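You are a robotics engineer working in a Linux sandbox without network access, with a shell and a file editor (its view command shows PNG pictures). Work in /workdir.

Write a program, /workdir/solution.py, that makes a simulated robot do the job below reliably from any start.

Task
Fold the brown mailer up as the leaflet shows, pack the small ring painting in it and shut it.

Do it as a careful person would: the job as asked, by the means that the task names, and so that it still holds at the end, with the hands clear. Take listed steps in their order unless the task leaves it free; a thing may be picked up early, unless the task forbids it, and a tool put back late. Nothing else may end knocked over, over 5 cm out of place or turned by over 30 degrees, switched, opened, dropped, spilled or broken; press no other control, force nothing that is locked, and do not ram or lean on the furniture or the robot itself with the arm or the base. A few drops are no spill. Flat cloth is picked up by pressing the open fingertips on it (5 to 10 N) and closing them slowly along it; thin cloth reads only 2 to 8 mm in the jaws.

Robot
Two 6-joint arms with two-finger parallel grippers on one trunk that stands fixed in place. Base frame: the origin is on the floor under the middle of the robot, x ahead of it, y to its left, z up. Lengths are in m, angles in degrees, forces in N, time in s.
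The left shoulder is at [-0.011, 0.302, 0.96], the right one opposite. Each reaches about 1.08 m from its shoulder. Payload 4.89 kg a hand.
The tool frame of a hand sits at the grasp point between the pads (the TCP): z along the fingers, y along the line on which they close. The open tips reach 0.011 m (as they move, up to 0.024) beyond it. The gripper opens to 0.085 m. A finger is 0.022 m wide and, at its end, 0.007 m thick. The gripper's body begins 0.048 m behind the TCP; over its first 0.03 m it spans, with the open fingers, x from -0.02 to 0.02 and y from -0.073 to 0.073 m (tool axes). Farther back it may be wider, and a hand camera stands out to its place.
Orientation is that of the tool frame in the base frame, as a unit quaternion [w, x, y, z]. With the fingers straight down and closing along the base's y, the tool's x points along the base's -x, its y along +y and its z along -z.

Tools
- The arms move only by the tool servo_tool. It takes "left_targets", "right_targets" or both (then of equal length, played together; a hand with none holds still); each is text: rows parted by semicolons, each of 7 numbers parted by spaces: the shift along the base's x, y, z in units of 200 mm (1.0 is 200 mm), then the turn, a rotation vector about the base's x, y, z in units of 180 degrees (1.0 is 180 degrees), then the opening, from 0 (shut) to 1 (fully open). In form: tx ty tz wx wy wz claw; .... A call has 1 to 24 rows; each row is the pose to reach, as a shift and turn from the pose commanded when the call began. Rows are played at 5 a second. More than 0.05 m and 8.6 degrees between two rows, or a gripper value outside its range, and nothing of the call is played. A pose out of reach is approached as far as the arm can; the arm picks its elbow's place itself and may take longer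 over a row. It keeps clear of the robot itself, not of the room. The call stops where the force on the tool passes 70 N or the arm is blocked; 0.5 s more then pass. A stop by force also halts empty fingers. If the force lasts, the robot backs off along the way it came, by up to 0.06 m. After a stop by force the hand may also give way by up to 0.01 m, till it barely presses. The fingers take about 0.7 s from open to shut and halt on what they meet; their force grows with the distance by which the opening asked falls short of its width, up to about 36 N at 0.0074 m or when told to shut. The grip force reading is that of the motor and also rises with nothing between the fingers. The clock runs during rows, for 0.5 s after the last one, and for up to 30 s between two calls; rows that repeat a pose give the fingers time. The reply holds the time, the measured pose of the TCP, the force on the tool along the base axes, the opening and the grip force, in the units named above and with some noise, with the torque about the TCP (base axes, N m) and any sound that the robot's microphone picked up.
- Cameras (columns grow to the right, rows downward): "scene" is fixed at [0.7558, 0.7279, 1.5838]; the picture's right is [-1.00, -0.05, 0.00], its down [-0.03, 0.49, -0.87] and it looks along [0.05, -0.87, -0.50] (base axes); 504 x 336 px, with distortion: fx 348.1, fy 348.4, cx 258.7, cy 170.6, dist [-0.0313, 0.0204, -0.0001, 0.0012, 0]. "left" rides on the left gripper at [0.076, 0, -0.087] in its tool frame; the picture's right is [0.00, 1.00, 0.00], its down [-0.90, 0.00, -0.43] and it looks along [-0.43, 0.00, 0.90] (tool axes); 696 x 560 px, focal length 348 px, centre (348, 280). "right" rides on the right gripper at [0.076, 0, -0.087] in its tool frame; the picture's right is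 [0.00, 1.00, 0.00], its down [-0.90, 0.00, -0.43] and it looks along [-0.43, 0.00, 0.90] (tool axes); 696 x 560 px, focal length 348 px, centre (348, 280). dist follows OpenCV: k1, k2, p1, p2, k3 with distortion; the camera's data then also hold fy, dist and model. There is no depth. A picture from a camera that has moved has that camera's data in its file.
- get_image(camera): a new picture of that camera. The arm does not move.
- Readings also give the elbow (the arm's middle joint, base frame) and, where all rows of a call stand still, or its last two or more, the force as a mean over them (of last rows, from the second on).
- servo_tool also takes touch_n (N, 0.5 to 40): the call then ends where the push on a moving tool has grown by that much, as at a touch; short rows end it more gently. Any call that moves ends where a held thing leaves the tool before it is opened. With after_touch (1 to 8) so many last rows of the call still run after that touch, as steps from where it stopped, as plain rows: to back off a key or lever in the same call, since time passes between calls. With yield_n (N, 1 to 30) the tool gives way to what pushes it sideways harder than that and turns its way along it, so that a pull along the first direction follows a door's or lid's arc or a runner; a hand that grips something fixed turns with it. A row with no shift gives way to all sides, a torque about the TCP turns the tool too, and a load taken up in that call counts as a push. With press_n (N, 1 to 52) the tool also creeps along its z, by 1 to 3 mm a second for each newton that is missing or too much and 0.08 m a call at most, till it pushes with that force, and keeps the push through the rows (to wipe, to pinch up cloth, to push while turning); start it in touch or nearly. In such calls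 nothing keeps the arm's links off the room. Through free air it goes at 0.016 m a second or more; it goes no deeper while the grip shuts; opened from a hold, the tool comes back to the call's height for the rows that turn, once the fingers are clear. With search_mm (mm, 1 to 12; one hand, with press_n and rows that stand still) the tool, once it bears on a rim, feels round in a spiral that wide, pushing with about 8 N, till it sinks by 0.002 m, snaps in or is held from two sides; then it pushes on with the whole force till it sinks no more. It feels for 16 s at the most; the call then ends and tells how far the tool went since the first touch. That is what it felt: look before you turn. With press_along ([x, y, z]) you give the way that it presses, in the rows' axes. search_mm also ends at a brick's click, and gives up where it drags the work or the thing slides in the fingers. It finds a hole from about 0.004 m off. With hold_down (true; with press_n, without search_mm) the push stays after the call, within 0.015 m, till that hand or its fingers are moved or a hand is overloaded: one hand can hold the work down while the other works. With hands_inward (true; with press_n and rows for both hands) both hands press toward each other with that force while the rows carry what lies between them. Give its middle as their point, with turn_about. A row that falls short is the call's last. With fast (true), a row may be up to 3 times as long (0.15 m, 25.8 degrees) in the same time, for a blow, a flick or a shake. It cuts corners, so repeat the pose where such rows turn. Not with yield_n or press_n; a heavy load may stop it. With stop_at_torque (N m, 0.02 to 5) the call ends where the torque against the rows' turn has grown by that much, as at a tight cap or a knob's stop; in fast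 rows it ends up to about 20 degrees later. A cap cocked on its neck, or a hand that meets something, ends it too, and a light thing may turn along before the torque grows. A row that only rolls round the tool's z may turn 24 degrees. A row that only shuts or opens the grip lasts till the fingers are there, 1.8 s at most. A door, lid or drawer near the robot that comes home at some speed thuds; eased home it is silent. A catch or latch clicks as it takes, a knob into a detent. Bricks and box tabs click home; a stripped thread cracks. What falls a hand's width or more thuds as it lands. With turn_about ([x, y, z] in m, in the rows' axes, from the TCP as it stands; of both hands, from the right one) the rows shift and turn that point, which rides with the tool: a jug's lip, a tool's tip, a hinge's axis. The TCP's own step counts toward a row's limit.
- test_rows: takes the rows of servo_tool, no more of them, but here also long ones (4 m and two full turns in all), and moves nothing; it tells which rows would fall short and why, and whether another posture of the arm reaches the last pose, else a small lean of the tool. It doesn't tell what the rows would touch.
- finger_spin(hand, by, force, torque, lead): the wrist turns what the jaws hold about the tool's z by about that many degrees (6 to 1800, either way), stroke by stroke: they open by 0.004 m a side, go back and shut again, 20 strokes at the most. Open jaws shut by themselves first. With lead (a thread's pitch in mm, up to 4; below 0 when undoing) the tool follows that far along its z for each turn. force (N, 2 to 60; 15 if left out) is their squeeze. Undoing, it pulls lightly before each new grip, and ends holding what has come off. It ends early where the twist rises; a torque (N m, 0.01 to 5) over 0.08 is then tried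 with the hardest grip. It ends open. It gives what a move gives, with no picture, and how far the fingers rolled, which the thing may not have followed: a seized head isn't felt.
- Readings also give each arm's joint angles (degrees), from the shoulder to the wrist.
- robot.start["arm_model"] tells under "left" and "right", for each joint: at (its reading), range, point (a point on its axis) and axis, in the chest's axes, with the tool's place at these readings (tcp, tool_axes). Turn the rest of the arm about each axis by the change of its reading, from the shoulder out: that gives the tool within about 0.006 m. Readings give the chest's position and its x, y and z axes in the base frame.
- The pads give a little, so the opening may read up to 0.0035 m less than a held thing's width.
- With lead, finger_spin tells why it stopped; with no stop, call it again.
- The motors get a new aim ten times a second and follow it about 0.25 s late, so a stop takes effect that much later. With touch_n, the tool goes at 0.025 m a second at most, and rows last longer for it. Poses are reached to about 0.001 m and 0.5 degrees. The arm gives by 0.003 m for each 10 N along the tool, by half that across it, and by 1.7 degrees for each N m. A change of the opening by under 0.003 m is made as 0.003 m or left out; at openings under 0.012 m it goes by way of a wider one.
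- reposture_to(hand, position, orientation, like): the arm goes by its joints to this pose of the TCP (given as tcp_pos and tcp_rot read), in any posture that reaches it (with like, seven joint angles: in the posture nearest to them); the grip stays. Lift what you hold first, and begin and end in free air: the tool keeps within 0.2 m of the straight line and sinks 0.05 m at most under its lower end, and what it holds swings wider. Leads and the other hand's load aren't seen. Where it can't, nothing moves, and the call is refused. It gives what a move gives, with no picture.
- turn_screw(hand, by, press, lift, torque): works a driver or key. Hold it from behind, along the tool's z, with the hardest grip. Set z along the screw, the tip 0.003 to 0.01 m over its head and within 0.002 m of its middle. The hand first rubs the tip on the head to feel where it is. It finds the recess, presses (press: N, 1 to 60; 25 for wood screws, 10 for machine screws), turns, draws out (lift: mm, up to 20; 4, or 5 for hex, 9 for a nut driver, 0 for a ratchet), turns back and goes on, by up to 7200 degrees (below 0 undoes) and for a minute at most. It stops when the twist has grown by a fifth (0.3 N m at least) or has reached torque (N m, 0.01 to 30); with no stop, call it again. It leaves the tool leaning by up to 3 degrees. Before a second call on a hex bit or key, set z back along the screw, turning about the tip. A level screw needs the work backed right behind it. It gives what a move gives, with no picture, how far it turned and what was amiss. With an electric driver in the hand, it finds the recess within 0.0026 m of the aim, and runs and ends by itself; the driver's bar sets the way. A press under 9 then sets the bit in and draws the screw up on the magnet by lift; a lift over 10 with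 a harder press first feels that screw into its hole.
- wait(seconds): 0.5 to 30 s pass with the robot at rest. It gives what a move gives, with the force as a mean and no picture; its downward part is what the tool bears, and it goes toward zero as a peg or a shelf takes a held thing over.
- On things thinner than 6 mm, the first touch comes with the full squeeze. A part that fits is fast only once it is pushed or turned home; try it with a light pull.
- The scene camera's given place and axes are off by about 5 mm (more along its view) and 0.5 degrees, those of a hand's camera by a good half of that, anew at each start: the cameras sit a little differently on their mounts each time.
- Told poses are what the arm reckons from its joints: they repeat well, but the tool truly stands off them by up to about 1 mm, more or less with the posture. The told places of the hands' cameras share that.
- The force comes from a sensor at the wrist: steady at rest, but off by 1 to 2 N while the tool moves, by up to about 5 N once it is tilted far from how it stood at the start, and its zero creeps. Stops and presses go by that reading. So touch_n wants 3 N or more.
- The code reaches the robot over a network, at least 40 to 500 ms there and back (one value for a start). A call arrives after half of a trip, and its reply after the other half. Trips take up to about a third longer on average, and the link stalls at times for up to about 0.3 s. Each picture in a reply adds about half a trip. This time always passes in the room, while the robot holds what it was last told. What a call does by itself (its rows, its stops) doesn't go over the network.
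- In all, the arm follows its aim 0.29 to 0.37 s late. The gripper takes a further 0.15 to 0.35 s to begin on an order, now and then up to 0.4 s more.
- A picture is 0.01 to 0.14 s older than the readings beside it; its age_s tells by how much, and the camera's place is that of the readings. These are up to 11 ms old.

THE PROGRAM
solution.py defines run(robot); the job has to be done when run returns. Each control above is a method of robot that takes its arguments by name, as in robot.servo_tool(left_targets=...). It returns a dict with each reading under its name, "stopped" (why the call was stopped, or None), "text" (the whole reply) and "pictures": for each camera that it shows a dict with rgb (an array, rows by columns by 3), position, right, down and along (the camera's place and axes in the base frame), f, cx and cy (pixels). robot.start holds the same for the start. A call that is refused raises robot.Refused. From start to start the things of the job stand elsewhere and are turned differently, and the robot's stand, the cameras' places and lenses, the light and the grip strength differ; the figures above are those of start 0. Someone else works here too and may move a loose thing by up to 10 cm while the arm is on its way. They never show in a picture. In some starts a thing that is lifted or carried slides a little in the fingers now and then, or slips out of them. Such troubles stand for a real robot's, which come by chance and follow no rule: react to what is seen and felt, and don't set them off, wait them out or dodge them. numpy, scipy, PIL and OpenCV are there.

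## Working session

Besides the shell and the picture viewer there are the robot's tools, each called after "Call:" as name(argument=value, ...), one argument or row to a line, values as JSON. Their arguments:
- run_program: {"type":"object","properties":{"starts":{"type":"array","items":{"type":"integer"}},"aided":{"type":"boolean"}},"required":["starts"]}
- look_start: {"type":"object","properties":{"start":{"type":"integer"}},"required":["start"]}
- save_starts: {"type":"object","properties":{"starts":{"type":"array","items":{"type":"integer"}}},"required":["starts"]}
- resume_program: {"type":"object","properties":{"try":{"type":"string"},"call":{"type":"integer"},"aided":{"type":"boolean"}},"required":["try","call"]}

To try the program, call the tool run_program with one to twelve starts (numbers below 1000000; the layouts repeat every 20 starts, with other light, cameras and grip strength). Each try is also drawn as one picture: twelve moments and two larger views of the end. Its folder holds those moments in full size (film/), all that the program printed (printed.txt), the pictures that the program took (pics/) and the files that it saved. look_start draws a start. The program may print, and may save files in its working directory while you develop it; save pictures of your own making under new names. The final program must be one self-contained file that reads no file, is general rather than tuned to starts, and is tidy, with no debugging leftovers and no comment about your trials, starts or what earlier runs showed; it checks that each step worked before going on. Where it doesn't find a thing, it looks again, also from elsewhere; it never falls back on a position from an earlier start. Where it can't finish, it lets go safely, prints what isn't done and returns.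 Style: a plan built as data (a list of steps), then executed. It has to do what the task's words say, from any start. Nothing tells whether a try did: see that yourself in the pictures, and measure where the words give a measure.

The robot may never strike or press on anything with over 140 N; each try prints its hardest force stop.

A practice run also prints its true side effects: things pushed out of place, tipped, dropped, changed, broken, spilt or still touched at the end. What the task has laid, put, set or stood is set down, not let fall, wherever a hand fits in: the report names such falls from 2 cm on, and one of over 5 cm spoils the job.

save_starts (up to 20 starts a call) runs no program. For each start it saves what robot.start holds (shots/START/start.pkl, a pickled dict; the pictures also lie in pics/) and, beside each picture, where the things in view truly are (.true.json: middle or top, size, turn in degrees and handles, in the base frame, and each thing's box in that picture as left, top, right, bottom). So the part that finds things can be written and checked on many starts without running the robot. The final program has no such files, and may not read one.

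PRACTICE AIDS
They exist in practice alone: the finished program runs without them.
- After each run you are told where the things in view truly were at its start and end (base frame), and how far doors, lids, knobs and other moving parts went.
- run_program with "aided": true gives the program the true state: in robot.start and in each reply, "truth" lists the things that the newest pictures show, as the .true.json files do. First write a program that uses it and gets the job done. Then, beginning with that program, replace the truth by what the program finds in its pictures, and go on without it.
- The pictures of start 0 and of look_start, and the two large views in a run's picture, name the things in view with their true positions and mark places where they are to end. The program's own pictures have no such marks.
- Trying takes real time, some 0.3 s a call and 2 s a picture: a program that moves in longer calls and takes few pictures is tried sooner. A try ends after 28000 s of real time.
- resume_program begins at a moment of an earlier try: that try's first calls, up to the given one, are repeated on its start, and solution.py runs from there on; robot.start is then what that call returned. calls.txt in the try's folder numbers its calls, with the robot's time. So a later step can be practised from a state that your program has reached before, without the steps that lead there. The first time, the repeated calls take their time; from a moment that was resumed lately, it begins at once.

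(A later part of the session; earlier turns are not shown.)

```bash
cd /workdir && wc -l src/*.py && cat src/10_geo.py src/20_rig.py src/30_model.py
```

```text
   96 src/10_geo.py
  319 src/20_rig.py
   87 src/30_model.py
  377 src/40_sight.py
  172 src/50_poses.py
   74 src/60_job.py
  265 src/70_moving.py
  196 src/80_skills.py
   76 src/90_plan.py
 1662 total
import itertools
from collections import namedtuple

import cv2
import numpy as np
from scipy import ndimage, optimize
from scipy.spatial import distance
from scipy.spatial.transform import Rotation

# ---------------------------------------------------------------- geometry

UP = np.array([0.0, 0.0, 1.0])
MM = 0.001


class Trouble(Exception):
    """A step did not work and cannot be put right."""


def unit(v):
    v = np.asarray(v, float)
    return v / np.linalg.norm(v)


def cosd(angle):
    return np.cos(np.radians(angle))


def sind(angle):
    return np.sin(np.radians(angle))


def wrap(angle):
    return (angle + 180.0) % 360.0 - 180.0


def heading(angle):
    return np.array([cosd(angle), sind(angle), 0.0])


def bearing(v):
    return np.degrees(np.arctan2(v[1], v[0]))


def turning(axis, angle):
    """Rotation matrix for `angle` degrees about the unit vector `axis`."""
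    x, y, z = axis
    k = np.array([[0, -z, y], [z, 0, -x], [-y, x, 0]])
    return np.eye(3) + sind(angle) * k + (1 - cosd(angle)) * k @ k


def cross(a, b):
    return np.array([a[1] * b[2] - a[2] * b[1], a[2] * b[0] - a[0] * b[2], a[0] * b[1] - a[1] * b[0]])


def angle_about(axis, a, b):
    """The turn (degrees) about the unit vector `axis` that takes `a` toward `b`."""
    return np.degrees(np.arctan2(axis @ cross(a, b), a @ b - (a @ axis) * (b @ axis)))


def rotvec(matrix):
    return Rotation.from_matrix(matrix).as_rotvec()


def from_rotvec(vector):
    return Rotation.from_rotvec(vector).as_matrix()


def tool_axes(fingers, camera_side):
    """Tool orientation from the way the fingers point and the side the camera is on."""
    z = unit(fingers)
    x = unit(camera_side - z * (camera_side @ z))
    return np.column_stack([x, cross(z, x), z])


class Frame:
    """A level frame on the counter; local coordinates are in mm."""

    def __init__(self, origin, yaw):
        self.origin = np.array(origin, float)
        self.yaw = yaw
        self.axes = turning(UP, yaw)
        self.u, self.v = self.axes[:, 0], self.axes[:, 1]

    def at(self, u, v, z=0.0):
        return self.to_base([u, v, z])

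    def to_base(self, points):
        return self.origin + MM * np.asarray(points, float) @ self.axes.T

    def to_local(self, points):
        return (np.asarray(points, float) - self.origin) @ self.axes / MM

    def shifted(self, u, v, turn=0.0):
        return Frame(self.at(u, v), self.yaw + turn)


# ---------------------------------------------------------------- the robot

FULL_OPEN = 85.0        # mm
PAD_HALF_WIDTH = 11.0   # mm
TIP_THICKNESS = 7.0     # mm
CAMERA_PLACE = np.array([0.076, 0.0, -0.087])
CAMERA_TILT = 25.4      # degrees between a hand camera's view and its fingers
ROW_SHIFT = 0.045       # m
ROW_TURN = 7.9          # degrees
ROWS_PER_CALL = 22
OUT_OF_REACH = "out of reach"
ARM_GAP = 35.0          # mm that the robot keeps between its arms
STAND_CORNER = (96.0, -153.0)   # mm ahead of and above an arm's foot: what the robot keeps free round its stand
AMPLE_ROOM = 9.0        # room is counted in degrees to a joint's limit, or in half the mm to a thing

# Balls that cover an arm: (count, radius) for each link from the foot out, and (x, y, z, radius)
# in the tool's axes for the gripper behind its fingers. Radii and places are in mm.
LINK_BALLS = [(2, 75), (1, 108), (6, 60), (2, 65), (7, 48), (2, 50), (2, 50), (3, 42)]
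UPPER_ARM, FOREARM = 3, 11     # the first ball of each
GRIPPER_BALLS = np.array([(0, 45, -60, 22), (0, -45, -60, 22), (0, 0, -68, 22), (48, 0, -98, 18), (78, 0, -96, 20)])
BODY_RADII = np.r_[[radius for count, radius in LINK_BALLS for _ in range(count)], GRIPPER_BALLS[:, 3]]


def tip_reach(opening):
    """How far (mm) the fingertips stand beyond the TCP at this opening (mm)."""
    return np.sqrt(57.5 ** 2 - (opening / 2 - 5.7) ** 2) - 33.0


def tip_pose(point, axes, opening=0.0):
    """The pose (TCP in m, tool axes, opening in mm) that puts the middle of the fingertips on `point`."""
    return point - MM * tip_reach(opening) * axes[:, 2], axes, opening


def finger_balls(opening):
    half, tip = opening / 2, tip_reach(opening)
    return np.array([(0, side * y, z, radius) for side in (1, -1)
                     for y, z, radius in ((half + 4, tip - 9, 12), (half + 12, tip - 34, 20))])


def moved(pose, shift):
    return pose[0] + shift, pose[1], pose[2]


def opened(pose, opening):
    return pose[0], pose[1], opening


def backed(pose, way):
    """The pose drawn back along the fingers by `way` mm."""
    return moved(pose, -MM * way * pose[1][:, 2])


def densify(start, poses, shift=ROW_SHIFT, turn=ROW_TURN):
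    """Rows that lead from `start` through `poses` in steps no longer than given."""
    rows = []
    for pose in poses:
        step, spin = pose[0] - start[0], rotvec(pose[1] @ start[1].T)
        count = int(max(1, np.ceil(np.linalg.norm(step) / shift - 1e-6),
                        np.ceil(np.degrees(np.linalg.norm(spin)) / turn - 1e-6)))
        for part in np.arange(1, count + 1) / count:
            rows.append((start[0] + part * step, from_rotvec(part * spin) @ start[1], pose[2]))
        start = pose
    return rows


class Arm:
    """Kinematics of one arm, used to choose between ways of doing a move."""

    def __init__(self, model, chest):
        self.used = [i for i, axis in enumerate(model["axis"]) if np.any(axis)]
        self.zero = np.array(model["at"])[self.used]
        self.range = np.array(model["range"])[self.used]
        self.points = np.array(model["point"])[self.used] + chest
        self.axes = np.array([unit(model["axis"][i]) for i in self.used])
        self.tcp = np.array(model["tcp"]) + chest
        self.tool = np.array(model["tool_axes"]).T
        self.base = self.points[0]

    def forward(self, joints):
        """TCP, tool axes, and the point and axis of every joint."""
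        turn, shift, points, axes = np.eye(3), np.zeros(3), [], []
        for point, axis, angle in zip(self.points, self.axes, joints - self.zero):
            points.append(turn @ point + shift)
            axes.append(turn @ axis)
            turn = turn @ turning(axis, angle)
            shift = points[-1] - turn @ point
        return turn @ self.tcp + shift, turn @ self.tool, np.array(points), np.array(axes)

    def solve(self, pose):
        """The joint angles that give the pose in the arm's present posture, or None if it is too far."""
        p, a = self.points, self.axes
        centre = p[4] + a[4] * ((p[5] - p[4]) @ a[4])
        spin = pose[1] @ self.tool.T
        wrist = pose[0] + spin @ (centre - self.tcp) - p[0]
        offset = (centre - p[0]) @ a[1] / np.hypot(wrist[0], wrist[1])
        if abs(offset) >= 1:
            return None
        across = np.sign(cross(centre - p[0], a[1])[2]) * np.degrees(np.arccos(offset))
        pan = angle_about(a[0], a[1], heading(bearing(wrist) + across))
        undo = turning(a[0], -pan)
        wrist, spin = undo @ wrist + p[0], undo @ spin
        pitch = angle_about(a[1], cross(a[1], a[5]), cross(a[1], spin @ a[5]))
        pitched = turning(a[1], pitch)
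        yaw = angle_about(a[4], a[5], pitched.T @ spin @ a[5])
        roll = angle_about(a[5], a[4], (pitched @ turning(a[4], yaw)).T @ spin @ a[4])
        upper, fore, span = (v - a[1] * (v @ a[1]) for v in
                             (p[2] - p[1], p[3] - p[2], wrist - pitched @ (centre - p[3]) - p[1]))
        bend = (span @ span - upper @ upper - fore @ fore) / (2 * np.sqrt((upper @ upper) * (fore @ fore)))
        if abs(bend) >= 1:
            return None
        bent = angle_about(a[1], upper, fore)
        elbow = np.sign(bent) * np.degrees(np.arccos(bend)) - bent
        lift = angle_about(a[1], upper + turning(a[1], elbow) @ fore, span)
        change = [pan, lift, elbow * (a[2] @ a[1]), (pitch - lift - elbow) * (a[3] @ a[1]), yaw, roll]
        middle = self.range.mean(axis=1)
        return middle + wrap(self.zero + change - middle)

    def slack(self, joints):
        """Degrees left to the nearest joint limit or to the wrist's singularity."""
        wrist = min(abs(joints[4]), 180 - abs(joints[4])) - 10
        return min((joints - self.range[:, 0]).min(), (self.range[:, 1] - joints).min(), wrist)

    def body(self, joints):
        """Centres of the balls that cover the arm and its gripper; their radii are BODY_RADII."""
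        tcp, tool, p, axes = self.forward(joints)
        elbow = p[2] + axes[2] * ((p[1] - p[2]) @ axes[2])
        chain = np.array([p[0] - 0.15 * UP, p[0], p[1], elbow, p[2], p[3], p[4], p[5], tcp - 0.1 * tool[:, 2]])
        links = [chain[i] + np.outer(np.arange(1, count + 1) / count, chain[i + 1] - chain[i])
                 for i, (count, _) in enumerate(LINK_BALLS)]
        return np.vstack(links + [tcp + MM * GRIPPER_BALLS[:, :3] @ tool.T])

    def gap_to_stand(self, centres, radii):
        ahead, above = np.maximum((centres - self.base)[:, ::2] / MM - STAND_CORNER, 0).T
        return (np.hypot(ahead, above) - radii).min()


class Room:
    """What the arms keep clear of. The edge's frame has u along the counter's edge and v into it."""

    def __init__(self):
        self.edge = None
        self.things = {}    # name -> points that cover it

    def gap_to_counter(self, centres, radii):
        local = self.edge.to_local(centres)
        return (np.hypot(np.minimum(local[:, 1], 0), np.maximum(local[:, 2], 0)) - radii).min()

    def gap_to_things(self, centres, radii):
        return min([(distance.cdist(centres, points).min(axis=1) / MM - radii).min()
                    for points in self.things.values()], default=np.inf)


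class Hand:
    """One arm with its gripper and camera."""

    def __init__(self, robot, name, room):
        self.robot, self.name, self.room, self.other = robot, name, room, None
        self.arm = Arm(robot.start["arm_model"][name], np.array(robot.start["chest position"]))
        self.reply = robot.start
        self.pose = self.home = self.measured(min(FULL_OPEN, self.width))
        self.busy = False               # at work, so that it cannot make way for the other hand
        self.load = np.empty((0, 4))    # balls that cover what is carried, as GRIPPER_BALLS
        self.sounds = ""
        self.mount, self.brown = np.zeros(6), None  # the camera's error, and the tint of card in it

    def read(self, key):
        return self.reply[f"{self.name}_{key}"]

    def measured(self, opening):
        w, x, y, z = self.read("tcp_rot")
        return np.array(self.read("tcp_pos")), Rotation.from_quat([x, y, z, w]).as_matrix(), opening

    @property
    def width(self):
        return self.read("gripper_width") / MM

    @property
    def tip(self):
        place, axes, _ = self.measured(0)
        return place + MM * tip_reach(self.width) * axes[:, 2]

    @property
    def joints(self):
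        return np.array(self.read("joint angles"))[self.arm.used]

    @property
    def force(self):
        return np.array(self.reply.get(f"{self.name}_mean force", self.read("ft_force")))

    def play(self, rows, **options):
        """Play rows, in as many calls as they need; tell why they stopped early, if they did."""
        while rows:
            chunk, rows = rows[:ROWS_PER_CALL], rows[ROWS_PER_CALL:]
            text = ";".join(
                " ".join(f"{x:.5f}" for x in (*(p - self.pose[0]) / 0.2,
                                              *rotvec(axes @ self.pose[1].T) / np.pi, opening / FULL_OPEN))
                for p, axes, opening in chunk)
            self.reply = self.robot.servo_tool(**{f"{self.name}_targets": text}, **options)
            self.sounds += f" {self.reply.get('heard', '')}"
            why = self.reply["stopped"]
            self.pose = self.measured(chunk[-1][2]) if why or "press_n" in options else chunk[-1]
            if any(OUT_OF_REACH in key for key in self.reply):
                self.pose = self.measured(chunk[-1][2])
                if np.linalg.norm(self.pose[0] - chunk[-1][0]) > 0.012:
                    return OUT_OF_REACH
                rows = densify(self.pose, rows[:1]) + rows[1:]
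            if why and "left the tool" in why and not len(self.load):
                # Card that pried the fingers apart has sprung free: nothing was lost.
                row = int(why.split("row")[1].split()[0])
                rows = densify(self.pose, chunk[row - 1:row]) + chunk[row:] + rows
            elif why:
                return why
        return None

    def move(self, *poses, shift=ROW_SHIFT, settle=0):
        """Go through the poses on straight lines; the move has to run to its end."""
        rows = densify(self.pose, poses, shift)
        why = self.play(rows + rows[-1:] * settle)
        if why:
            raise Trouble(f"the {self.name} hand was stopped ({why})")

    def touch(self, pose, force):
        """Move toward the pose until the tool meets something; tell whether it did."""
        return self.play(densify(self.pose, [pose]), touch_n=force) is not None

    def approach(self, pose):
        """Go to the pose, giving up at the first touch."""
        if self.touch(pose, 9):
            raise Trouble(f"the {self.name} hand met something on its way")

    def dwell(self):
        """Stay as long as a crease needs to take its set."""
        self.move(self.pose, settle=18)

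    def grip(self, opening):
        """Open or shut the fingers where they are."""
        self.play([opened(self.pose, opening)] * 3)

    def press(self, force, *poses, hold=False):
        """Push down with this force, where the hand is or along the poses."""
        rows = densify(self.pose, poses, shift=0.009) or [self.pose] * 6
        self.play(rows, press_n=force, press_along=[0, 0, -1], hold_down=hold)

    def rise(self, height):
        """Go straight up by `height` mm from a press, and take the aim from where the tool then is."""
        self.move(moved(self.pose, UP * height * MM), settle=1)
        self.pose = self.measured(self.pose[2])

    def room_at(self, poses, beside=None, in_air=False):
        """The least room that the poses leave, with the other arm at the joint angles `beside`, if given.

        In the air the fingers and their load count too, and so do the things on the counter.
        """
        room, last = np.inf, None
        other = None if beside is None else self.other.arm.body(beside)
        for pose in poses:
            joints = self.arm.solve(pose)
            if joints is None or (last is not None and np.abs(joints - last).max() > 150):
                return -np.inf
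            centres, radii, last = self.arm.body(joints), BODY_RADII, joints
            gap = np.inf
            if other is not None:
                gap = (distance.cdist(centres, other) / MM - radii[:, None] - radii).min() - ARM_GAP
            if in_air:
                balls = np.vstack([finger_balls(pose[2]), self.load])
                centres = np.vstack([centres, pose[0] + MM * balls[:, :3] @ pose[1].T])
                radii = np.r_[radii, balls[:, 3]]
                gap = min(gap, self.room.gap_to_things(centres[FOREARM:], radii[FOREARM:]))
            gap = min(gap, self.room.gap_to_counter(centres[UPPER_ARM:], radii[UPPER_ARM:]),
                      self.arm.gap_to_stand(centres[FOREARM:], radii[FOREARM:]))
            room = min(room, self.arm.slack(joints), gap / 2)
        return room

    def swing(self, start, goal):
        """Rows along the straight line to `goal`, the wrist turning the way its joints allow."""
        first, last = self.arm.solve(start), self.arm.solve(goal)
        if first is None or last is None:
            return densify(start, [goal])
        count = int(np.abs(last - first).max() // 30) + 1
        return densify(start, [(start[0] + part * (goal[0] - start[0]),
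                                self.arm.forward(first + part * (last - first))[1], goal[2])
                               for part in np.arange(1, count) / count] + [goal])

    def route(self, goal):
        """The shortest rows to `goal` through free air that leave ample room, or None if there are none."""
        def room(rows):
            return self.room_at(rows, self.other.joints, in_air=True)

        if self.room_at([goal], self.other.joints) < 0:
            return None
        ends = min(AMPLE_ROOM, room([self.pose]), room([goal])) - 1
        detours = [MM * (up * UP - out * self.room.edge.v) for out, up in
                   ((0, 0), (0, 70), (0, 150), (0, 240), (110, 0), (110, 130), (220, 60), (220, 240))]
        best, most = None, min(0, ends)
        for first, last in sorted(itertools.product(detours, detours), key=lambda pair: np.abs(pair).sum()):
            start, end = moved(self.pose, first), moved(goal, last)
            rows = densify(self.pose, [start] * int(first.any())) + self.swing(start, end)
            rows += densify(end, [goal] * int(last.any()))
            left = room(densify(self.pose, rows, shift=0.025))
            if left > most:
                best, most = rows, left
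            if most >= ends and best:
                break
        return best

    def travel(self, goal, settle=0):
        """Go to `goal` through free air. If the way is barred, an idle arm and then this one go home first."""
        self.busy = True
        for hand in [None, self] if self.other.busy else [None, self.other, self]:
            if hand:
                hand.play(hand.route(opened(hand.home, hand.pose[2])))
            rows = self.route(goal)
            why = self.play(rows + rows[-1:] * settle) if rows else OUT_OF_REACH
            if why is None:
                return
            if why != OUT_OF_REACH:
                raise Trouble(f"the {self.name} hand was stopped ({why})")
        raise Trouble(f"the {self.name} arm finds no way to where it is needed")

# ---------------------------------------------------------------- the mailer

# The flat blank in mm: u runs along the base, v toward the lid. Side +1 lies at +u, side -1 at -u.
CARD = 3.0
BASE_U, BASE_V, WALL = 93.2, 61.5, 53.0
LID_U, LID_HINGE_V, FLAP_HINGE_V = 82.0, 114.5, 234.0
BLANK_MIDDLE = np.array([0.0, 58.0, 0.0])


def mirrored(half):
    return half + [(-u, v) for u, v in reversed(half)]


def make_panels():
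    """name -> (parent, point on the hinge, hinge axis, outline); a positive angle folds inward."""
    notch = [(10.5 * cosd(a), -114.5 + 10.5 * sind(a)) for a in (0, 30, 60, 85)]
    flap_corner = [(56 + 22 * cosd(a), 259.3 + 22 * sind(a)) for a in (0, 22, 45, 68, 90)]
    panels = {
        "base": (None, None, None, mirrored([(BASE_U, -BASE_V), (BASE_U, BASE_V)])),
        "front": ("base", (0, -BASE_V), (-1, 0), mirrored(notch[::-1] + [(90, -114.5), (90, -BASE_V)])),
        "back": ("base", (0, BASE_V), (1, 0), mirrored([(90, BASE_V), (90, LID_HINGE_V)])),
        "lid": ("back", (0, LID_HINGE_V), (1, 0), mirrored([(LID_U, LID_HINGE_V), (LID_U, FLAP_HINGE_V)])),
        "flap": ("lid", (0, FLAP_HINGE_V), (1, 0), mirrored([(78, FLAP_HINGE_V)] + flap_corner)),
    }
    ear = [(90, 64.3), (144, 64.3), (147.8, 68.5), (147.8, 96.8), (123.5, 110.3), (90, 112.4)]
    sides = {
        "front ear": ("front", 90, [(u, -v) for u, v in reversed(ear)]),
        "back ear": ("back", 90, ear),
        "outer": ("base", BASE_U, [(BASE_U, -63.3), (146.2, -63.3), (146.2, 63.3), (BASE_U, 63.3)]),
        "top": ("outer", 146.2, [(146.2, -59), (153.1, -58.7), (153.1, 58.7), (146.2, 59)]),
        "inner": ("top", 153.1, [(153.1, -58.7), (205, -55.8), (205, 55.8), (153.1, 58.7)]),
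        "wing": ("lid", LID_U, [(LID_U, 117.5), (90, 119), (101, 127.5), (112, 141), (126.7, 167.5),
                                (126.7, 212), (LID_U, 228)]),
    }
    for side in (1, -1):
        for name, (parent, hinge_u, outline) in sides.items():
            parent = (parent, side) if parent in sides else parent
            panels[name, side] = (parent, (side * hinge_u, 0), (0, -side),
                                  [(side * u, v) for u, v in outline][::side])
    return panels


PANELS = make_panels()


def fold(angles):
    """name -> (rotation, shift) that takes flat coordinates (z from the underside) to folded ones."""
    placed = {"base": (np.eye(3), np.zeros(3))}
    for name, (parent, point, axis, _) in PANELS.items():
        if parent is not None:
            turn, shift = placed[parent]
            pivot, own = np.array([*point, CARD / 2]), turning([*axis, 0], angles.get(name, 0.0))
            placed[name] = turn @ own, turn @ (pivot - own @ pivot) + shift
    return placed



def cover(outline, step):
    """Points inside and round a polygon, about `step` apart."""
    corners = np.array(outline, np.float32)
    grid = itertools.product(*[np.arange(low + step / 2, high, step)
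                               for low, high in zip(corners.min(axis=0), corners.max(axis=0))])
    inside = [p for p in grid if cv2.pointPolygonTest(corners, (float(p[0]), float(p[1])), False) > 0]
    return np.vstack([np.reshape(inside, (-1, 2)), along_outline(outline, step)[0]])


def along_outline(outline, step):
    """Points round a polygon, about `step` apart, and the way the outline runs at each."""
    points, ways = [], []
    for a, b in zip(np.array(outline), np.roll(outline, -1, axis=0)):
        count = int(np.ceil(np.linalg.norm(b - a) / step))
        points += [a + (b - a) * (i + 0.5) / count for i in range(count)]
        ways += [unit(b - a)] * count
    return np.array(points), np.array(ways)


def at_height(points, height):
    return np.c_[points, np.full(len(points), height)]


CARD_COVER = {name: at_height(cover(panel[3], 16), CARD / 2) for name, panel in PANELS.items()}


def card_points(folds):
    """Points that cover the mailer, in its own frame."""
    return np.vstack([CARD_COVER[name] @ turn.T + shift for name, (turn, shift) in fold(folds).items()])
```

```bash
cd /workdir && cat src/40_sight.py src/50_poses.py
```

```text
# ---------------------------------------------------------------- sight

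PAINTING_LENGTH, PAINTING_HEIGHT, PAINTING_THICKNESS = 127.0, 89.0, 17.0
DOUBT = 6.0
HOLDER_SEAT = 11.5      # mm from the counter to the lower edge of the painting in its holder


class View:
    """One picture of a hand's camera. `hand.mount` corrects the camera's told place (mm) and axes (degrees)."""

    def __init__(self, picture, hand):
        self.told_place = np.array(picture["position"])
        self.told_axes = np.column_stack([picture["right"], picture["down"], picture["along"]])
        self.focal, self.centre, self.hand = picture["f"], np.array([picture["cx"], picture["cy"]]) - 0.5, hand
        rgb = cv2.GaussianBlur(picture["rgb"].astype(np.float32), (0, 0), 0.7) + 3
        self.tint = cv2.GaussianBlur(np.log(rgb[..., 0] / rgb[..., 2]), (0, 0), 0.7)
        self.light = rgb.mean(axis=2)
        self.seen = self.beside_robot(hand)
        self.light /= np.percentile(self.light[self.seen], 93)

    def camera(self):
        mount = self.hand.mount
        return (self.told_place + MM * self.told_axes @ mount[:3],
                self.told_axes @ from_rotvec(np.radians(mount[3:])))

    def project(self, points):
        place, axes = self.camera()
        local = (points - place) @ axes
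        return self.centre + self.focal * local[:, :2] / np.maximum(local[:, 2:], 0.01)

    def on_level(self, pixels, height):
        """Where the rays through these pixels meet a level plane; rays that miss it end far away."""
        place, axes = self.camera()
        rays = at_height((pixels - self.centre) / self.focal, 1.0) @ axes.T
        return place + rays * (height - place[2]) / np.minimum(rays[:, 2:], -0.05)

    def beside_robot(self, hand):
        """The part of the picture that neither the hand's own fingers nor the other arm hide."""
        hidden = np.zeros(self.light.shape, np.uint8)
        place, axes, _ = hand.measured(0)
        half, tip = hand.width / 2, tip_reach(hand.width)
        blocks = [((-19, 19), (-24, 24), (-65, -53))]
        for side in (1, -1):
            blocks += [((-11, 11), side * np.array([half, half + 8]), (tip - 20, tip)),
                       ((-11, 11), side * np.array([half, half + 13]), (tip - 46, tip - 20)),
                       ((-16, 16), side * np.array([0.8 * half, half + 30]), (-65, tip - 46)),
                       ((-19, 19), side * np.array([0.55 * half, half + 30]), (-65, tip - 58))]
        for block in blocks:
            corners = self.project(place + MM * np.array(list(itertools.product(*block))) @ axes.T)
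            cv2.fillConvexPoly(hidden, cv2.convexHull(corners.astype(np.int32)), 1)
        other = hand.other
        place, axes, _ = other.measured(0)
        fingers = finger_balls(other.width)
        centres = np.vstack([other.arm.body(other.joints), place + MM * fingers[:, :3] @ axes.T])
        depths = (centres - self.told_place) @ self.told_axes[:, 2] / MM
        for pixel, depth, radius in zip(self.project(centres), depths, np.r_[BODY_RADII, fingers[:, 3]]):
            if depth > 1.5 * radius:
                cv2.circle(hidden, tuple(int(x) for x in pixel), int(1.2 * self.focal * radius / depth), 1, -1)
        return cv2.dilate(hidden, np.ones((17, 17), np.uint8)) == 0

    def over_counter(self, edge):
        rows, columns = np.indices(self.light.shape)
        ground = self.on_level(np.c_[columns.ravel(), rows.ravel()], edge.origin[2])
        return (edge.to_local(ground)[:, 1] > 2).reshape(self.light.shape)


def sample(image, pixels):
    """The image's values at these pixels; zero outside it."""
    pixels = np.asarray(pixels)
    return ndimage.map_coordinates(image, [pixels[..., 1], pixels[..., 0]], output=np.float32, order=1)


def soft(value, threshold, width):
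    """-1 well below the threshold, 1 well above it."""
    return np.clip((value - threshold) / width, -1, 1)


def card_tint(view):
    """How brown the card is in this camera: the browner of the two kinds of bright pixels."""
    tints = view.tint[view.seen & (view.light > 0.45)]
    split = np.percentile(tints, [50, 99]).mean()
    for _ in range(10):
        brown = np.median(tints[tints > split])
        split = (brown + np.median(tints[tints <= split])) / 2
    return brown


def card_evidence(view, edge):
    """1 where the picture shows card, -1 where it shows something else, 0 where it shows nothing.

    The floor is brownish too, but darker than lit card and less brown than shaded card.
    """
    brown = soft(view.tint, view.hand.brown - 0.19, 0.07)
    lit = np.minimum(brown, soft(view.light, 0.36, 0.06))
    if edge is None:
        return view.seen * lit
    shaded = np.minimum(soft(view.tint, view.hand.brown + 0.11, 0.06), soft(view.light, 0.16, 0.03))
    return view.seen * np.where(view.over_counter(edge), brown, np.maximum(lit, shaded))


def painting_evidence(view, edge):
    """The same for the painting, the darkest thing on the counter. Its wooden holder hides part of it."""
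    dark = -soft(view.light, 0.37, 0.05)
    return view.seen * np.where(view.over_counter(edge), dark, np.minimum(dark, 0)) * (view.tint < view.hand.brown - 0.1)


def counter_evidence(view):
    """The same for the counter's pale top."""
    return view.seen * np.minimum(-soft(view.tint, view.hand.brown - 0.19, 0.07), soft(view.light, 0.62, 0.06))


def find_edges(view, evidence, pixels, normals, reach):
    """How far along each outward normal the thing's edge lies; NaN where the picture shows none."""
    steps = np.arange(-reach - 4, reach + 4.1, 0.5)
    lines = pixels[:, None] + steps[:, None] * normals[:, None]
    drop = np.r_[np.ones(8), 0, -np.ones(8)] / 8
    score = ndimage.correlate1d(sample(evidence, lines), drop)[:, 8:-8] - 0.2 * np.abs(steps[8:-8]) / reach
    best = score.argmax(axis=1)
    slope = np.abs(np.gradient(sample(view.light, lines), axis=1))
    near = best[:, None] + np.arange(3, 14)
    weights = np.take_along_axis(slope, near, axis=1) ** 3 + 1e-12
    return np.where(score.max(axis=1) > 1.15, (weights * steps[near]).sum(axis=1) / weights.sum(axis=1), np.nan)


class Shape:
    """A thing made of flat parts. A state (mm, degrees) holds x, y, z, yaw and the angles that `arrange` uses."""

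    def __init__(self, outlines, thickness, arrange):
        self.arrange, self.faces, self.rims = arrange, {}, {}
        for name, outline in outlines.items():
            below, above = at_height(outline, 0.0), at_height(outline, thickness)
            walls = [np.array([below[i - 1], below[i], above[i], above[i - 1]]) for i in range(len(outline))]
            self.faces[name] = [below, above] + (walls if thickness > CARD else [])
            points, ways = zip(*[along_outline(face, 5) for face in self.faces[name]])
            self.rims[name] = np.vstack(points), np.vstack(ways)

    def placed(self, state):
        frame = frame_of(state)
        return {name: (MM * frame.axes @ turn, frame.to_base(shift))
                for name, (turn, shift) in self.arrange(state).items()}

    def rim(self, state):
        """Points along all edges of the shape, and for each a point a little farther along its edge."""
        parts = [(*self.rims[name], turn, shift) for name, (turn, shift) in self.placed(state).items()]
        return (np.vstack([points @ turn.T + shift for points, _, turn, shift in parts]),
                np.vstack([(points + ways) @ turn.T + shift for points, ways, turn, shift in parts]))

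    def mask(self, view, state, scale=1.0):
        faces = [face @ turn.T + shift for name, (turn, shift) in self.placed(state).items()
                 for face in self.faces[name]]
        pixels = np.clip((view.project(np.vstack(faces)) + 0.5) * scale - 0.5, -2e4, 2e4)
        mask = np.zeros([int(size * scale) for size in view.light.shape], np.uint8)
        for polygon in np.split((16 * pixels).astype(np.int32), np.cumsum([len(face) for face in faces])[:-1]):
            cv2.fillPoly(mask, [polygon], 1, shift=4)
        return mask

    def silhouette(self, view, state):
        """Which points of the rim bound the shape in the picture, their pixels and their outward normals."""
        pixels, ahead = (view.project(points) for points in self.rim(state))
        ways = ahead - pixels
        lengths = np.linalg.norm(ways, axis=1, keepdims=True)
        normals = ways[:, ::-1] * [1, -1] / np.maximum(lengths, 1e-9)
        mask = self.mask(view, state, 3)
        free = [np.max([sample(mask, 3 * (pixels + side * way * normals) + 1) for way in (0.9, 3, 6)], axis=0) < 0.5
                for side in (1, -1)]
        normals *= np.where(free[0], 1, -1)[:, None]
        shown = sample(view.seen.astype(np.uint8), pixels + 4 * normals) > 0.9
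        chosen = np.flatnonzero((free[0] != free[1]) & shown & (lengths[:, 0] > 0.25))
        return chosen, pixels[chosen], normals[chosen]

    def match(self, view, evidence, guesses, keys, likely=None):
        """The state, near the best of the guesses, that covers most of the evidence.

        The angles in `likely` keep their values unless the picture speaks against them.
        """
        half, quarter = (cv2.resize(evidence.astype(np.float32), None, fx=scale, fy=scale,
                                    interpolation=cv2.INTER_AREA) for scale in (0.5, 0.25))

        def score(state):
            doubt = sum(np.sqrt(abs(state[name] - angle)) + max(0, -state[name])
                        for name, angle in (likely or {}).items())
            return float((half * self.mask(view, state, 0.5)).sum()) - DOUBT * doubt

        def slide(state):
            covered = cv2.matchTemplate(np.pad(quarter, 30), self.mask(view, state, 0.25).astype(np.float32),
                                        cv2.TM_CCORR)
            middle = self.rim(state)[0].mean(axis=0)
            pixel = view.project(middle[None]) + 4 * (np.array(cv2.minMaxLoc(covered)[3]) - 30)
            shift = (view.on_level(pixel, middle[2])[0] - middle) / MM
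            return {**state, "x": state["x"] + shift[0], "y": state["y"] + shift[1]}

        def climb(state):
            best = score(state)
            for step in (16, 8, 4):
                gained = True
                while gained:
                    gained = False
                    for key, way in itertools.product(keys, (step, -step)):
                        trial = {**state, key: state[key] + (way / 2 if key == "yaw" else way)}
                        value = score(trial)
                        if value > best:
                            state, best, gained = trial, value, True
            return state

        return max(map(climb, sorted(map(slide, guesses), key=score)[-4:]), key=score)

    def fit(self, shown, state, spreads, mount=None, reaches=(10, 5, 3, 3)):
        """Move the state's values named in `spreads` till the silhouette lies on the edges in the pictures.

        `shown` holds pairs of a view and its evidence. A camera's `mount`, if given, is corrected too.
        Returns the state and the share of the silhouette that lies on an edge.
        """
        keys = list(spreads)
        start = np.r_[[state[key] for key in keys], [] if mount is None else np.zeros(6)]
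        spread = np.r_[list(spreads.values()), [] if mount is None else [3, 3, 3, 0.3, 0.3, 0.3]]

        def at(values):
            if mount is not None:
                mount[:] = values[len(keys):]
            return {**state, **dict(zip(keys, values))}

        def misses(values):
            points = self.rim(at(values))[0]
            return np.concatenate([((view.project(points[chosen]) - goals) * normals).sum(axis=1)
                                   for view, chosen, goals, normals in found])

        values = start if mount is None else np.r_[start[:len(keys)], mount]
        for reach in reaches:
            found, count = [], 0
            for view, evidence in shown:
                chosen, pixels, normals = self.silhouette(view, at(values))
                offsets = find_edges(view, evidence, pixels, normals, reach)
                good, count = np.isfinite(offsets), count + len(chosen)
                found.append((view, chosen[good], (pixels + offsets[:, None] * normals)[good], normals[good]))
            miss = misses(values)
            slopes = np.array([(misses(values + 0.1 * nudge) - miss) / 0.1 for nudge in np.eye(len(values))]).T
            change = np.zeros(len(values))
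            for _ in range(8):
                weighted = slopes.T / (1 + ((miss + slopes @ change) / (0.25 * reach)) ** 2)
                change = -np.linalg.solve(weighted @ slopes + np.diag(spread ** -2.0),
                                          weighted @ miss + (values - start) / spread ** 2)
            values = values + change
        share = (np.abs(misses(values)) < 1.5).sum() / max(count, 40 * len(shown))
        return at(values), share


def frame_of(state):
    return Frame(MM * np.array([state["x"], state["y"], state["z"]]), state["yaw"])


def state_of(frame, angles):
    return {**dict(zip("xyz", frame.origin / MM)), "yaw": frame.yaw, **angles}


def lean_painting(state):
    """The painting stands on the frame's u axis, `lean` degrees from lying flat toward +v."""
    turn = turning([1, 0, 0], state["lean"])
    return {"painting": (turn, turn @ [0, 0, -PAINTING_THICKNESS / 2])}


MAILER = Shape({name: panel[3] for name, panel in PANELS.items()}, CARD, fold)
PAINTING = Shape({"painting": mirrored([(PAINTING_LENGTH / 2, 0), (PAINTING_LENGTH / 2, PAINTING_HEIGHT)])},
                 PAINTING_THICKNESS, lean_painting)


def blobs(evidence, opening=5):
    """The pixels of each connected patch of evidence, the largest first."""
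    patches = cv2.morphologyEx((evidence > 0).astype(np.uint8), cv2.MORPH_OPEN, np.ones((opening, opening)))
    count, labels, stats, _ = cv2.connectedComponentsWithStats(patches)
    return [np.argwhere(labels == label)[:, ::-1]
            for label in sorted(range(1, count), key=lambda label: -stats[label, cv2.CC_STAT_AREA])[:4]]


def guesses_on(view, pixels, state, middle, yaws):
    """States at these yaws that put the shape's point `middle` (in its own frame) on the middle of a patch."""
    spot = np.median(view.on_level(pixels, MM * (state["z"] + middle[2])), axis=0) / MM
    return [{**state, "yaw": yaw, **dict(zip("xy", spot - turning(UP, yaw) @ middle))} for yaw in yaws]


def find_blank(view):
    """The flat blank on a counter of unknown height, and the share of its outline that fits."""
    evidence = card_evidence(view, None)
    guesses = [guess for pixels in blobs(evidence)[:1] for drop in range(250, 650, 50)
               for guess in guesses_on(view, pixels, {"z": view.told_place[2] / MM - drop},
                                       BLANK_MIDDLE, range(0, 360, 15))]
    if not guesses:
        return None, 0.0
    state = MAILER.match(view, evidence, guesses, ("x", "y", "z", "yaw"))
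    return MAILER.fit([(view, evidence)], state, dict(x=50, y=50, z=50, yaw=20), reaches=(14, 10, 5, 3, 3))


def find_mailer(view, edge, last, hoped, locked, turns=(0,)):
    """The mailer, and the share of its outline that fits.

    It is sought near its `last` state, with and without the folds `hoped` for. `locked` folds do not give.
    """
    evidence = card_evidence(view, edge)
    last = {**dict.fromkeys(hoped, 0.0), **last, **locked}
    likely = {name: angle for name, angle in {**last, **hoped}.items() if name in PANELS and name not in locked}
    guesses = [{**last, "yaw": last["yaw"] + turn,
                **{name: last[name] + part * (angle - last[name]) for name, angle in hoped.items()}}
               for part in ((0, 0.35, 0.7, 1) if hoped else (0,)) for turn in turns]
    state = MAILER.match(view, evidence, guesses, ("x", "y", "yaw", *likely), likely)
    slack = {name: 1.5 for name in ("lid", "flap", ("wing", 1), ("wing", -1))}
    spreads = {"x": 10, "y": 10, "yaw": 5, **slack, **dict.fromkeys(likely, 4)}
    state, share = MAILER.fit([(view, evidence)], {**dict.fromkeys(slack, 0.0), **state}, spreads, reaches=(8, 4, 3, 3))
    return {name: value for name, value in state.items() if name in last}, share


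def find_painting(views, edge):
    """The painting standing in its holder, and the share of its outline that fits."""
    shown = [(view, painting_evidence(view, edge)) for view in views]
    standing = {"z": edge.origin[2] / MM + HOLDER_SEAT, "lean": 90.0}
    found = [(None, 0.0)]
    for view, evidence in shown:
        for pixels in blobs(evidence * view.over_counter(edge)):
            if 300 < len(pixels) < 60000:
                guesses = guesses_on(view, pixels, standing, UP * PAINTING_HEIGHT / 2, range(0, 180, 15))
                state = PAINTING.match(view, evidence, guesses, ("x", "y", "yaw"))
                found.append(PAINTING.fit(shown, state, dict(x=20, y=20, yaw=15)))
    return max(found, key=lambda pair: pair[1])


def find_counter_edge(views, height, foot, rough=None):
    """The frame of the counter's front edge (near a `rough` one), its origin across from `foot`; or None."""
    points = []
    for view in views:
        evidence = counter_evidence(view)
        rise = np.dstack(np.gradient(cv2.GaussianBlur(evidence.astype(np.float32), (0, 0), 3))[::-1])
        top = (evidence > 0).astype(np.uint8)
        pixels = np.argwhere(top > cv2.erode(top, np.ones((3, 3))))[::2, ::-1]
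        normals = -rise[pixels[:, 1], pixels[:, 0]]
        normals /= np.linalg.norm(normals, axis=1, keepdims=True) + 1e-9
        beyond = sample(view.light, pixels + 22 * normals)
        offsets = find_edges(view, evidence, pixels, normals, 2)
        good = np.isfinite(offsets) & (beyond > 0) & (beyond < 0.4)
        points += list(view.on_level((pixels + offsets[:, None] * normals)[good], height))
    points = np.array([(p - foot)[:2] / MM for p in points if rough is None or abs(rough.to_local(p)[1]) < 50])
    if len(points) < 60:
        return None
    votes = [(np.histogram(points @ heading(way)[:2], bins=np.arange(0, 1500, 8))[0], way) for way in range(360)]
    counts, way = max(votes, key=lambda vote: vote[0].max())
    inward, depth = heading(way)[:2], 8 * counts.argmax() + 4
    for band in (10, 5, 3, 2):
        near = points[np.abs(points @ inward - depth) < band]
        if len(near) < 40:
            return None
        normal = np.linalg.svd(near - near.mean(axis=0), full_matrices=False)[2][1]
        inward = normal * np.sign(normal @ inward)
        depth = near.mean(axis=0) @ inward
    return Frame([*(foot[:2] + MM * depth * inward), height], bearing(inward) - 90)


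class Ground:
    """A map of the counter's top that tells where other things lie."""

    CELL = 10.0     # mm
    CORNER = np.array([-700.0, 0.0])

    def __init__(self, edge, views, blank):
        """A shadow or a tall thing hides a cell in some views only, so the views vote."""
        self.edge = edge
        cells = np.moveaxis(np.indices((190, 55)), 0, -1) * self.CELL + self.CORNER
        places = edge.to_base(at_height(cells.reshape(-1, 2), 0.0))
        votes = np.zeros(len(places))
        for view in views:
            free = 1 - cv2.dilate(MAILER.mask(view, blank), np.ones((15, 15), np.uint8))
            votes += sample(cv2.blur(counter_evidence(view), (7, 7)) * free, view.project(places))
        taken = (votes.reshape(cells.shape[:2]) < -0.1) & (cells[..., 1] > 15)
        self.gaps = self.CELL * (ndimage.distance_transform_edt(~ndimage.binary_opening(taken, np.ones((3, 3)))) - 0.5)

    def gap(self, points):
        """The least distance (mm) from these points, seen from above, to anything else on the counter."""
        cells = (self.edge.to_local(points)[:, :2] - self.CORNER) / self.CELL
        return ndimage.map_coordinates(self.gaps, cells.T, order=1, mode="nearest").min()


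# ---------------------------------------------------------------- poses of the hands

ENDS = {"front": -1, "back": 1}
WALL_OVERFOLD, EAR_OVERFOLD, WING_OVERFOLD = 147.0, 145.0, 148.0    # card springs back by about 60 degrees
PAINTING_LEAN = (-41.0, 72.0)   # v of its lower edge, and its angle, when it leans on the front wall


def dipping(way, pitch):
    """The unit vector that points `pitch` degrees below the level direction `way`."""
    return way * cosd(pitch) - UP * sind(pitch)


def vantage(target, azimuth, slant, span):
    """The camera `span` mm from the target, which it sees above the open fingers."""
    inward = -heading(azimuth)
    axes = tool_axes(dipping(inward, 108 - slant), -inward)
    return target - MM * span * dipping(inward, 90 - slant) - axes @ CAMERA_PLACE, axes, FULL_OPEN


def pinch(box, panel, folds, spot, way, camera, lift=0.0):
    """The pads on both faces of a panel. The tips' `spot` and the fingers' `way` are given on the flat blank."""
    turn, shift = fold(folds)[panel]
    axes = box.axes @ turn @ tool_axes(heading(way), camera * heading(way + 90))
    return tip_pose(box.to_base(turn @ [*spot, CARD / 2] + shift + lift * UP), axes)


def ear_pinch(box, wall, angle):
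    """The ear on side +1 is the handle by which a wall is folded."""
    end = ENDS[wall]
    return pinch(box, wall, {wall: angle}, (116, 85 * end), 180 + 30 * end, end, lift=1.0)


def floor_hold(box, side, height):
    """The shut fingers over the box's floor, leaning away from `side`, where the other hand works."""
    return tip_pose(box.at(-38 * side, -10, height), tool_axes(dipping(side * box.u, 70), -side * box.u))


def sweep(hinge, radius, angle, pitch, gap):
    """Where the shut fingertips, dipping by `pitch`, push an upright tab that has turned in by `angle`."""
    along, normal = np.array([cosd(angle), -sind(angle)]), np.array([sind(angle), cosd(angle)])
    stand_off = CARD / 2 + gap + PAD_HALF_WIDTH * abs(normal[1]) + TIP_THICKNESS * sind(pitch) * normal[0]
    return hinge + radius * along + stand_off * normal


def ear_push(box, side, end, angle, gap=0.0):
    u, v = sweep((90, BASE_V + 1), 42, angle, 42, gap)
    return tip_pose(box.at(side * u, end * v, 13), tool_axes(dipping(-side * box.u, 42), -box.v))


def ear_draw(box, side):
    """Each finger comes down on one ear of this side; as the fingers close, they pull both walls upright."""
    return [tip_pose(box.at(side * u, 0, height), tool_axes(-UP, side * box.u), opening) for u, height, opening in
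            ((98, 100, 85), (98, 66, 85), (97, 55, 85), (96, 51, 76), (95, 49, 66), (94, 47, 58))]


def ear_clamp(box, side):
    """The tips of both ears of this side between the pads; held so, the ears keep both walls as they stand."""
    return tip_pose(box.at(side * 90, 8, 12), tool_axes(dipping(box.v, 58), box.v))


def side_pose(box, side, u, height, pitch, opening=0.0):
    """At a side wall, with the pad's end of the lower, or outer, finger at `u` and `height`."""
    inward = -side * box.u
    middle = box.at(side * u, -8, height) + MM * opening / 2 * dipping(inward, pitch - 90)
    return tip_pose(middle, tool_axes(dipping(inward, pitch), -box.v), opening)


def side_raise(box, side, lever=100):
    """From under the side panel, `lever` mm from its crease: raise the outer wall, then open the fingers against it.

    The fingers slide toward the crease all the while, so that they do not lift the box. They open
    slowly, or the lower one would ride over the wall's upper edge.
    """
    poses = [side_pose(box, side, u, -20, 0) for u in (230, BASE_U + lever)]
    for angle in range(0, 91, 9):
        radius, under = np.interp(angle, (0, 90), (lever, 45)), CARD / 2 + TIP_THICKNESS * cosd(angle)
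        poses.append(side_pose(box, side, BASE_U + radius * cosd(angle) + under * sind(angle),
                               CARD / 2 + radius * sind(angle) - under * cosd(angle), 0))
    return poses + [side_pose(box, side, 95, 45 - opening / 10, -6, opening)
                    for opening in range(12, 67, 9) for _ in range(2)]


def side_roll(box, side, pitches):
    """The lower finger holds the outer wall; as the hand tips, the upper one rolls the inner wall over it."""
    return [side_pose(box, side, 95, 38, pitch, np.interp(pitch, (0, 90), (66, 45))) for pitch in pitches]


def side_squeeze(box, side):
    """Shut the fingers on the double wall while they sink along it."""
    stages = ((37, 15), (30, 11), (24, 9), (19, 9), (14, 9.5), (9, 10), (5, 10))
    return [side_pose(box, side, 95, height, 90, opening) for opening, height in stages for _ in range(2)]


def painting_grip(middle, along, up, tilt, opening=0.0):
    """The pads on the painting's faces near its top; the hand leans by `tilt` toward the end that `along` points to."""
    axes = tool_axes(-up * cosd(tilt) - along * sind(tilt), up * sind(tilt) - along * cosd(tilt))
    return opened(tip_pose(middle + MM * (min(38, tilt) * along + 27 * up), axes, PAINTING_THICKNESS), opening)


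def leaning_grip(box, side, v, angle, lift, tilt, opening=0.0):
    """That grip when the painting's lower edge is `lift` mm over the floor at `v` and it leans to the front."""
    up, face = dipping(-box.v, -angle), dipping(box.v, angle - 90)
    middle = box.at(0, v, CARD + lift) + MM * (PAINTING_HEIGHT * up + PAINTING_THICKNESS * face) / 2
    return painting_grip(middle, side * box.u, up, tilt, opening)


def painting_descent(box, side):
    """The painting's upper edge rests on one pad and slides down it while the hand comes upright."""
    poses = []
    for v, angle, pitch, opening, overlap in ((44, 45, 48, 21, 17), (46, 40, 57, 29, 14), (48, 34, 67, 37, 11),
                                              (50, 28, 76, 45, 9), (52, 22, 83, 52, 7), (53, 17, 87, 57, 5),
                                              (58, 12, 90, 62, 2)):
        edge = box.at(0, v, CARD) + MM * PAINTING_HEIGHT * dipping(-box.v, -angle)
        fingers, across = dipping(box.v, pitch), dipping(box.v, pitch - 90)
        poses.append(tip_pose(edge + MM * (overlap * fingers + opening / 2 * across),
                              tool_axes(fingers, -side * box.u), opening))
    return poses


UPRIGHT = {"front": 90.0, "back": 90.0}
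WING_STYLES = {1: (25, 45), -1: (10, 15)}   # side -> the holding hand's lean and the pushing hand's dip


def lid_hold(box, side):
    """The upright lid held from above, leaning away from the wing on `side`."""
    return pinch(box, "lid", UPRIGHT, (-15 * side, 223), -90 + side * WING_STYLES[side][0], -side)


def wing_push(box, side, angle, gap=0.0):
    pitch = WING_STYLES[side][1]
    u, v = sweep((LID_U, BASE_V), 31, angle, pitch, gap)
    return tip_pose(box.at(side * u, v, 120), tool_axes(dipping(-side * box.u, pitch), -box.v))


def tray_hold(box):
    return pinch(box, "front", UPRIGHT, (-42, -93), 60, 1)


def flap_pinch(box, lid, flap):
    return pinch(box, "flap", {**UPRIGHT, "lid": lid, "flap": flap}, (0, FLAP_HINGE_V + 10), -90, 1)


def roof_points(box, lid, flap):
    """Where the rear fingertip meets the lid, and the front one the flap, from outside."""
    placed = fold({**UPRIGHT, "lid": lid, "flap": flap})
    return [box.to_base(placed[name][0] @ [0, FLAP_HINGE_V + way, 0] + placed[name][1])
            for name, way in (("lid", -46), ("flap", 28))]


def roof_pose(box, lid, flap):
    """The open fingers astride the flap's crease: their opening sets the flap's angle, their place the lid's."""
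    rear, front = roof_points(box, lid, flap)
    return tip_pose((rear + front) / 2, tool_axes(cross(box.u, front - rear), box.u),
                    np.linalg.norm(rear - front) / MM)


def one_finger(box, point, finger, pitch, opening):
    """The rear (-1) or front (+1) fingertip on `point`, the hand dipping toward the front."""
    return tip_pose(point - finger * MM * opening / 2 * dipping(-box.v, pitch - 90),
                    tool_axes(dipping(-box.v, pitch), box.u), opening)


def lid_tuck(box):
    """Catch the flap, bend it under the lid and bring the lid down till the flap is behind the front wall."""
    caught = [one_finger(box, roof_points(box, lid, flap)[1] + MM * gap * dipping(box.v, -55), 1, pitch, 70)
              for lid, flap, pitch, gap in ((0, 55, 66, 25), (0, 55, 66, 2), (14, 62, 62, 0))]
    bent = [roof_pose(box, *angles) for angles in
            ((22, 75), (24, 90), (25, 105), (26, 122), (45, 122), (65, 122), (77, 120))]
    freed = [one_finger(box, roof_points(box, 77, 90)[0], -1, *stage) for stage in ((98, 54), (90, 70))]
    return caught + bent + freed
```

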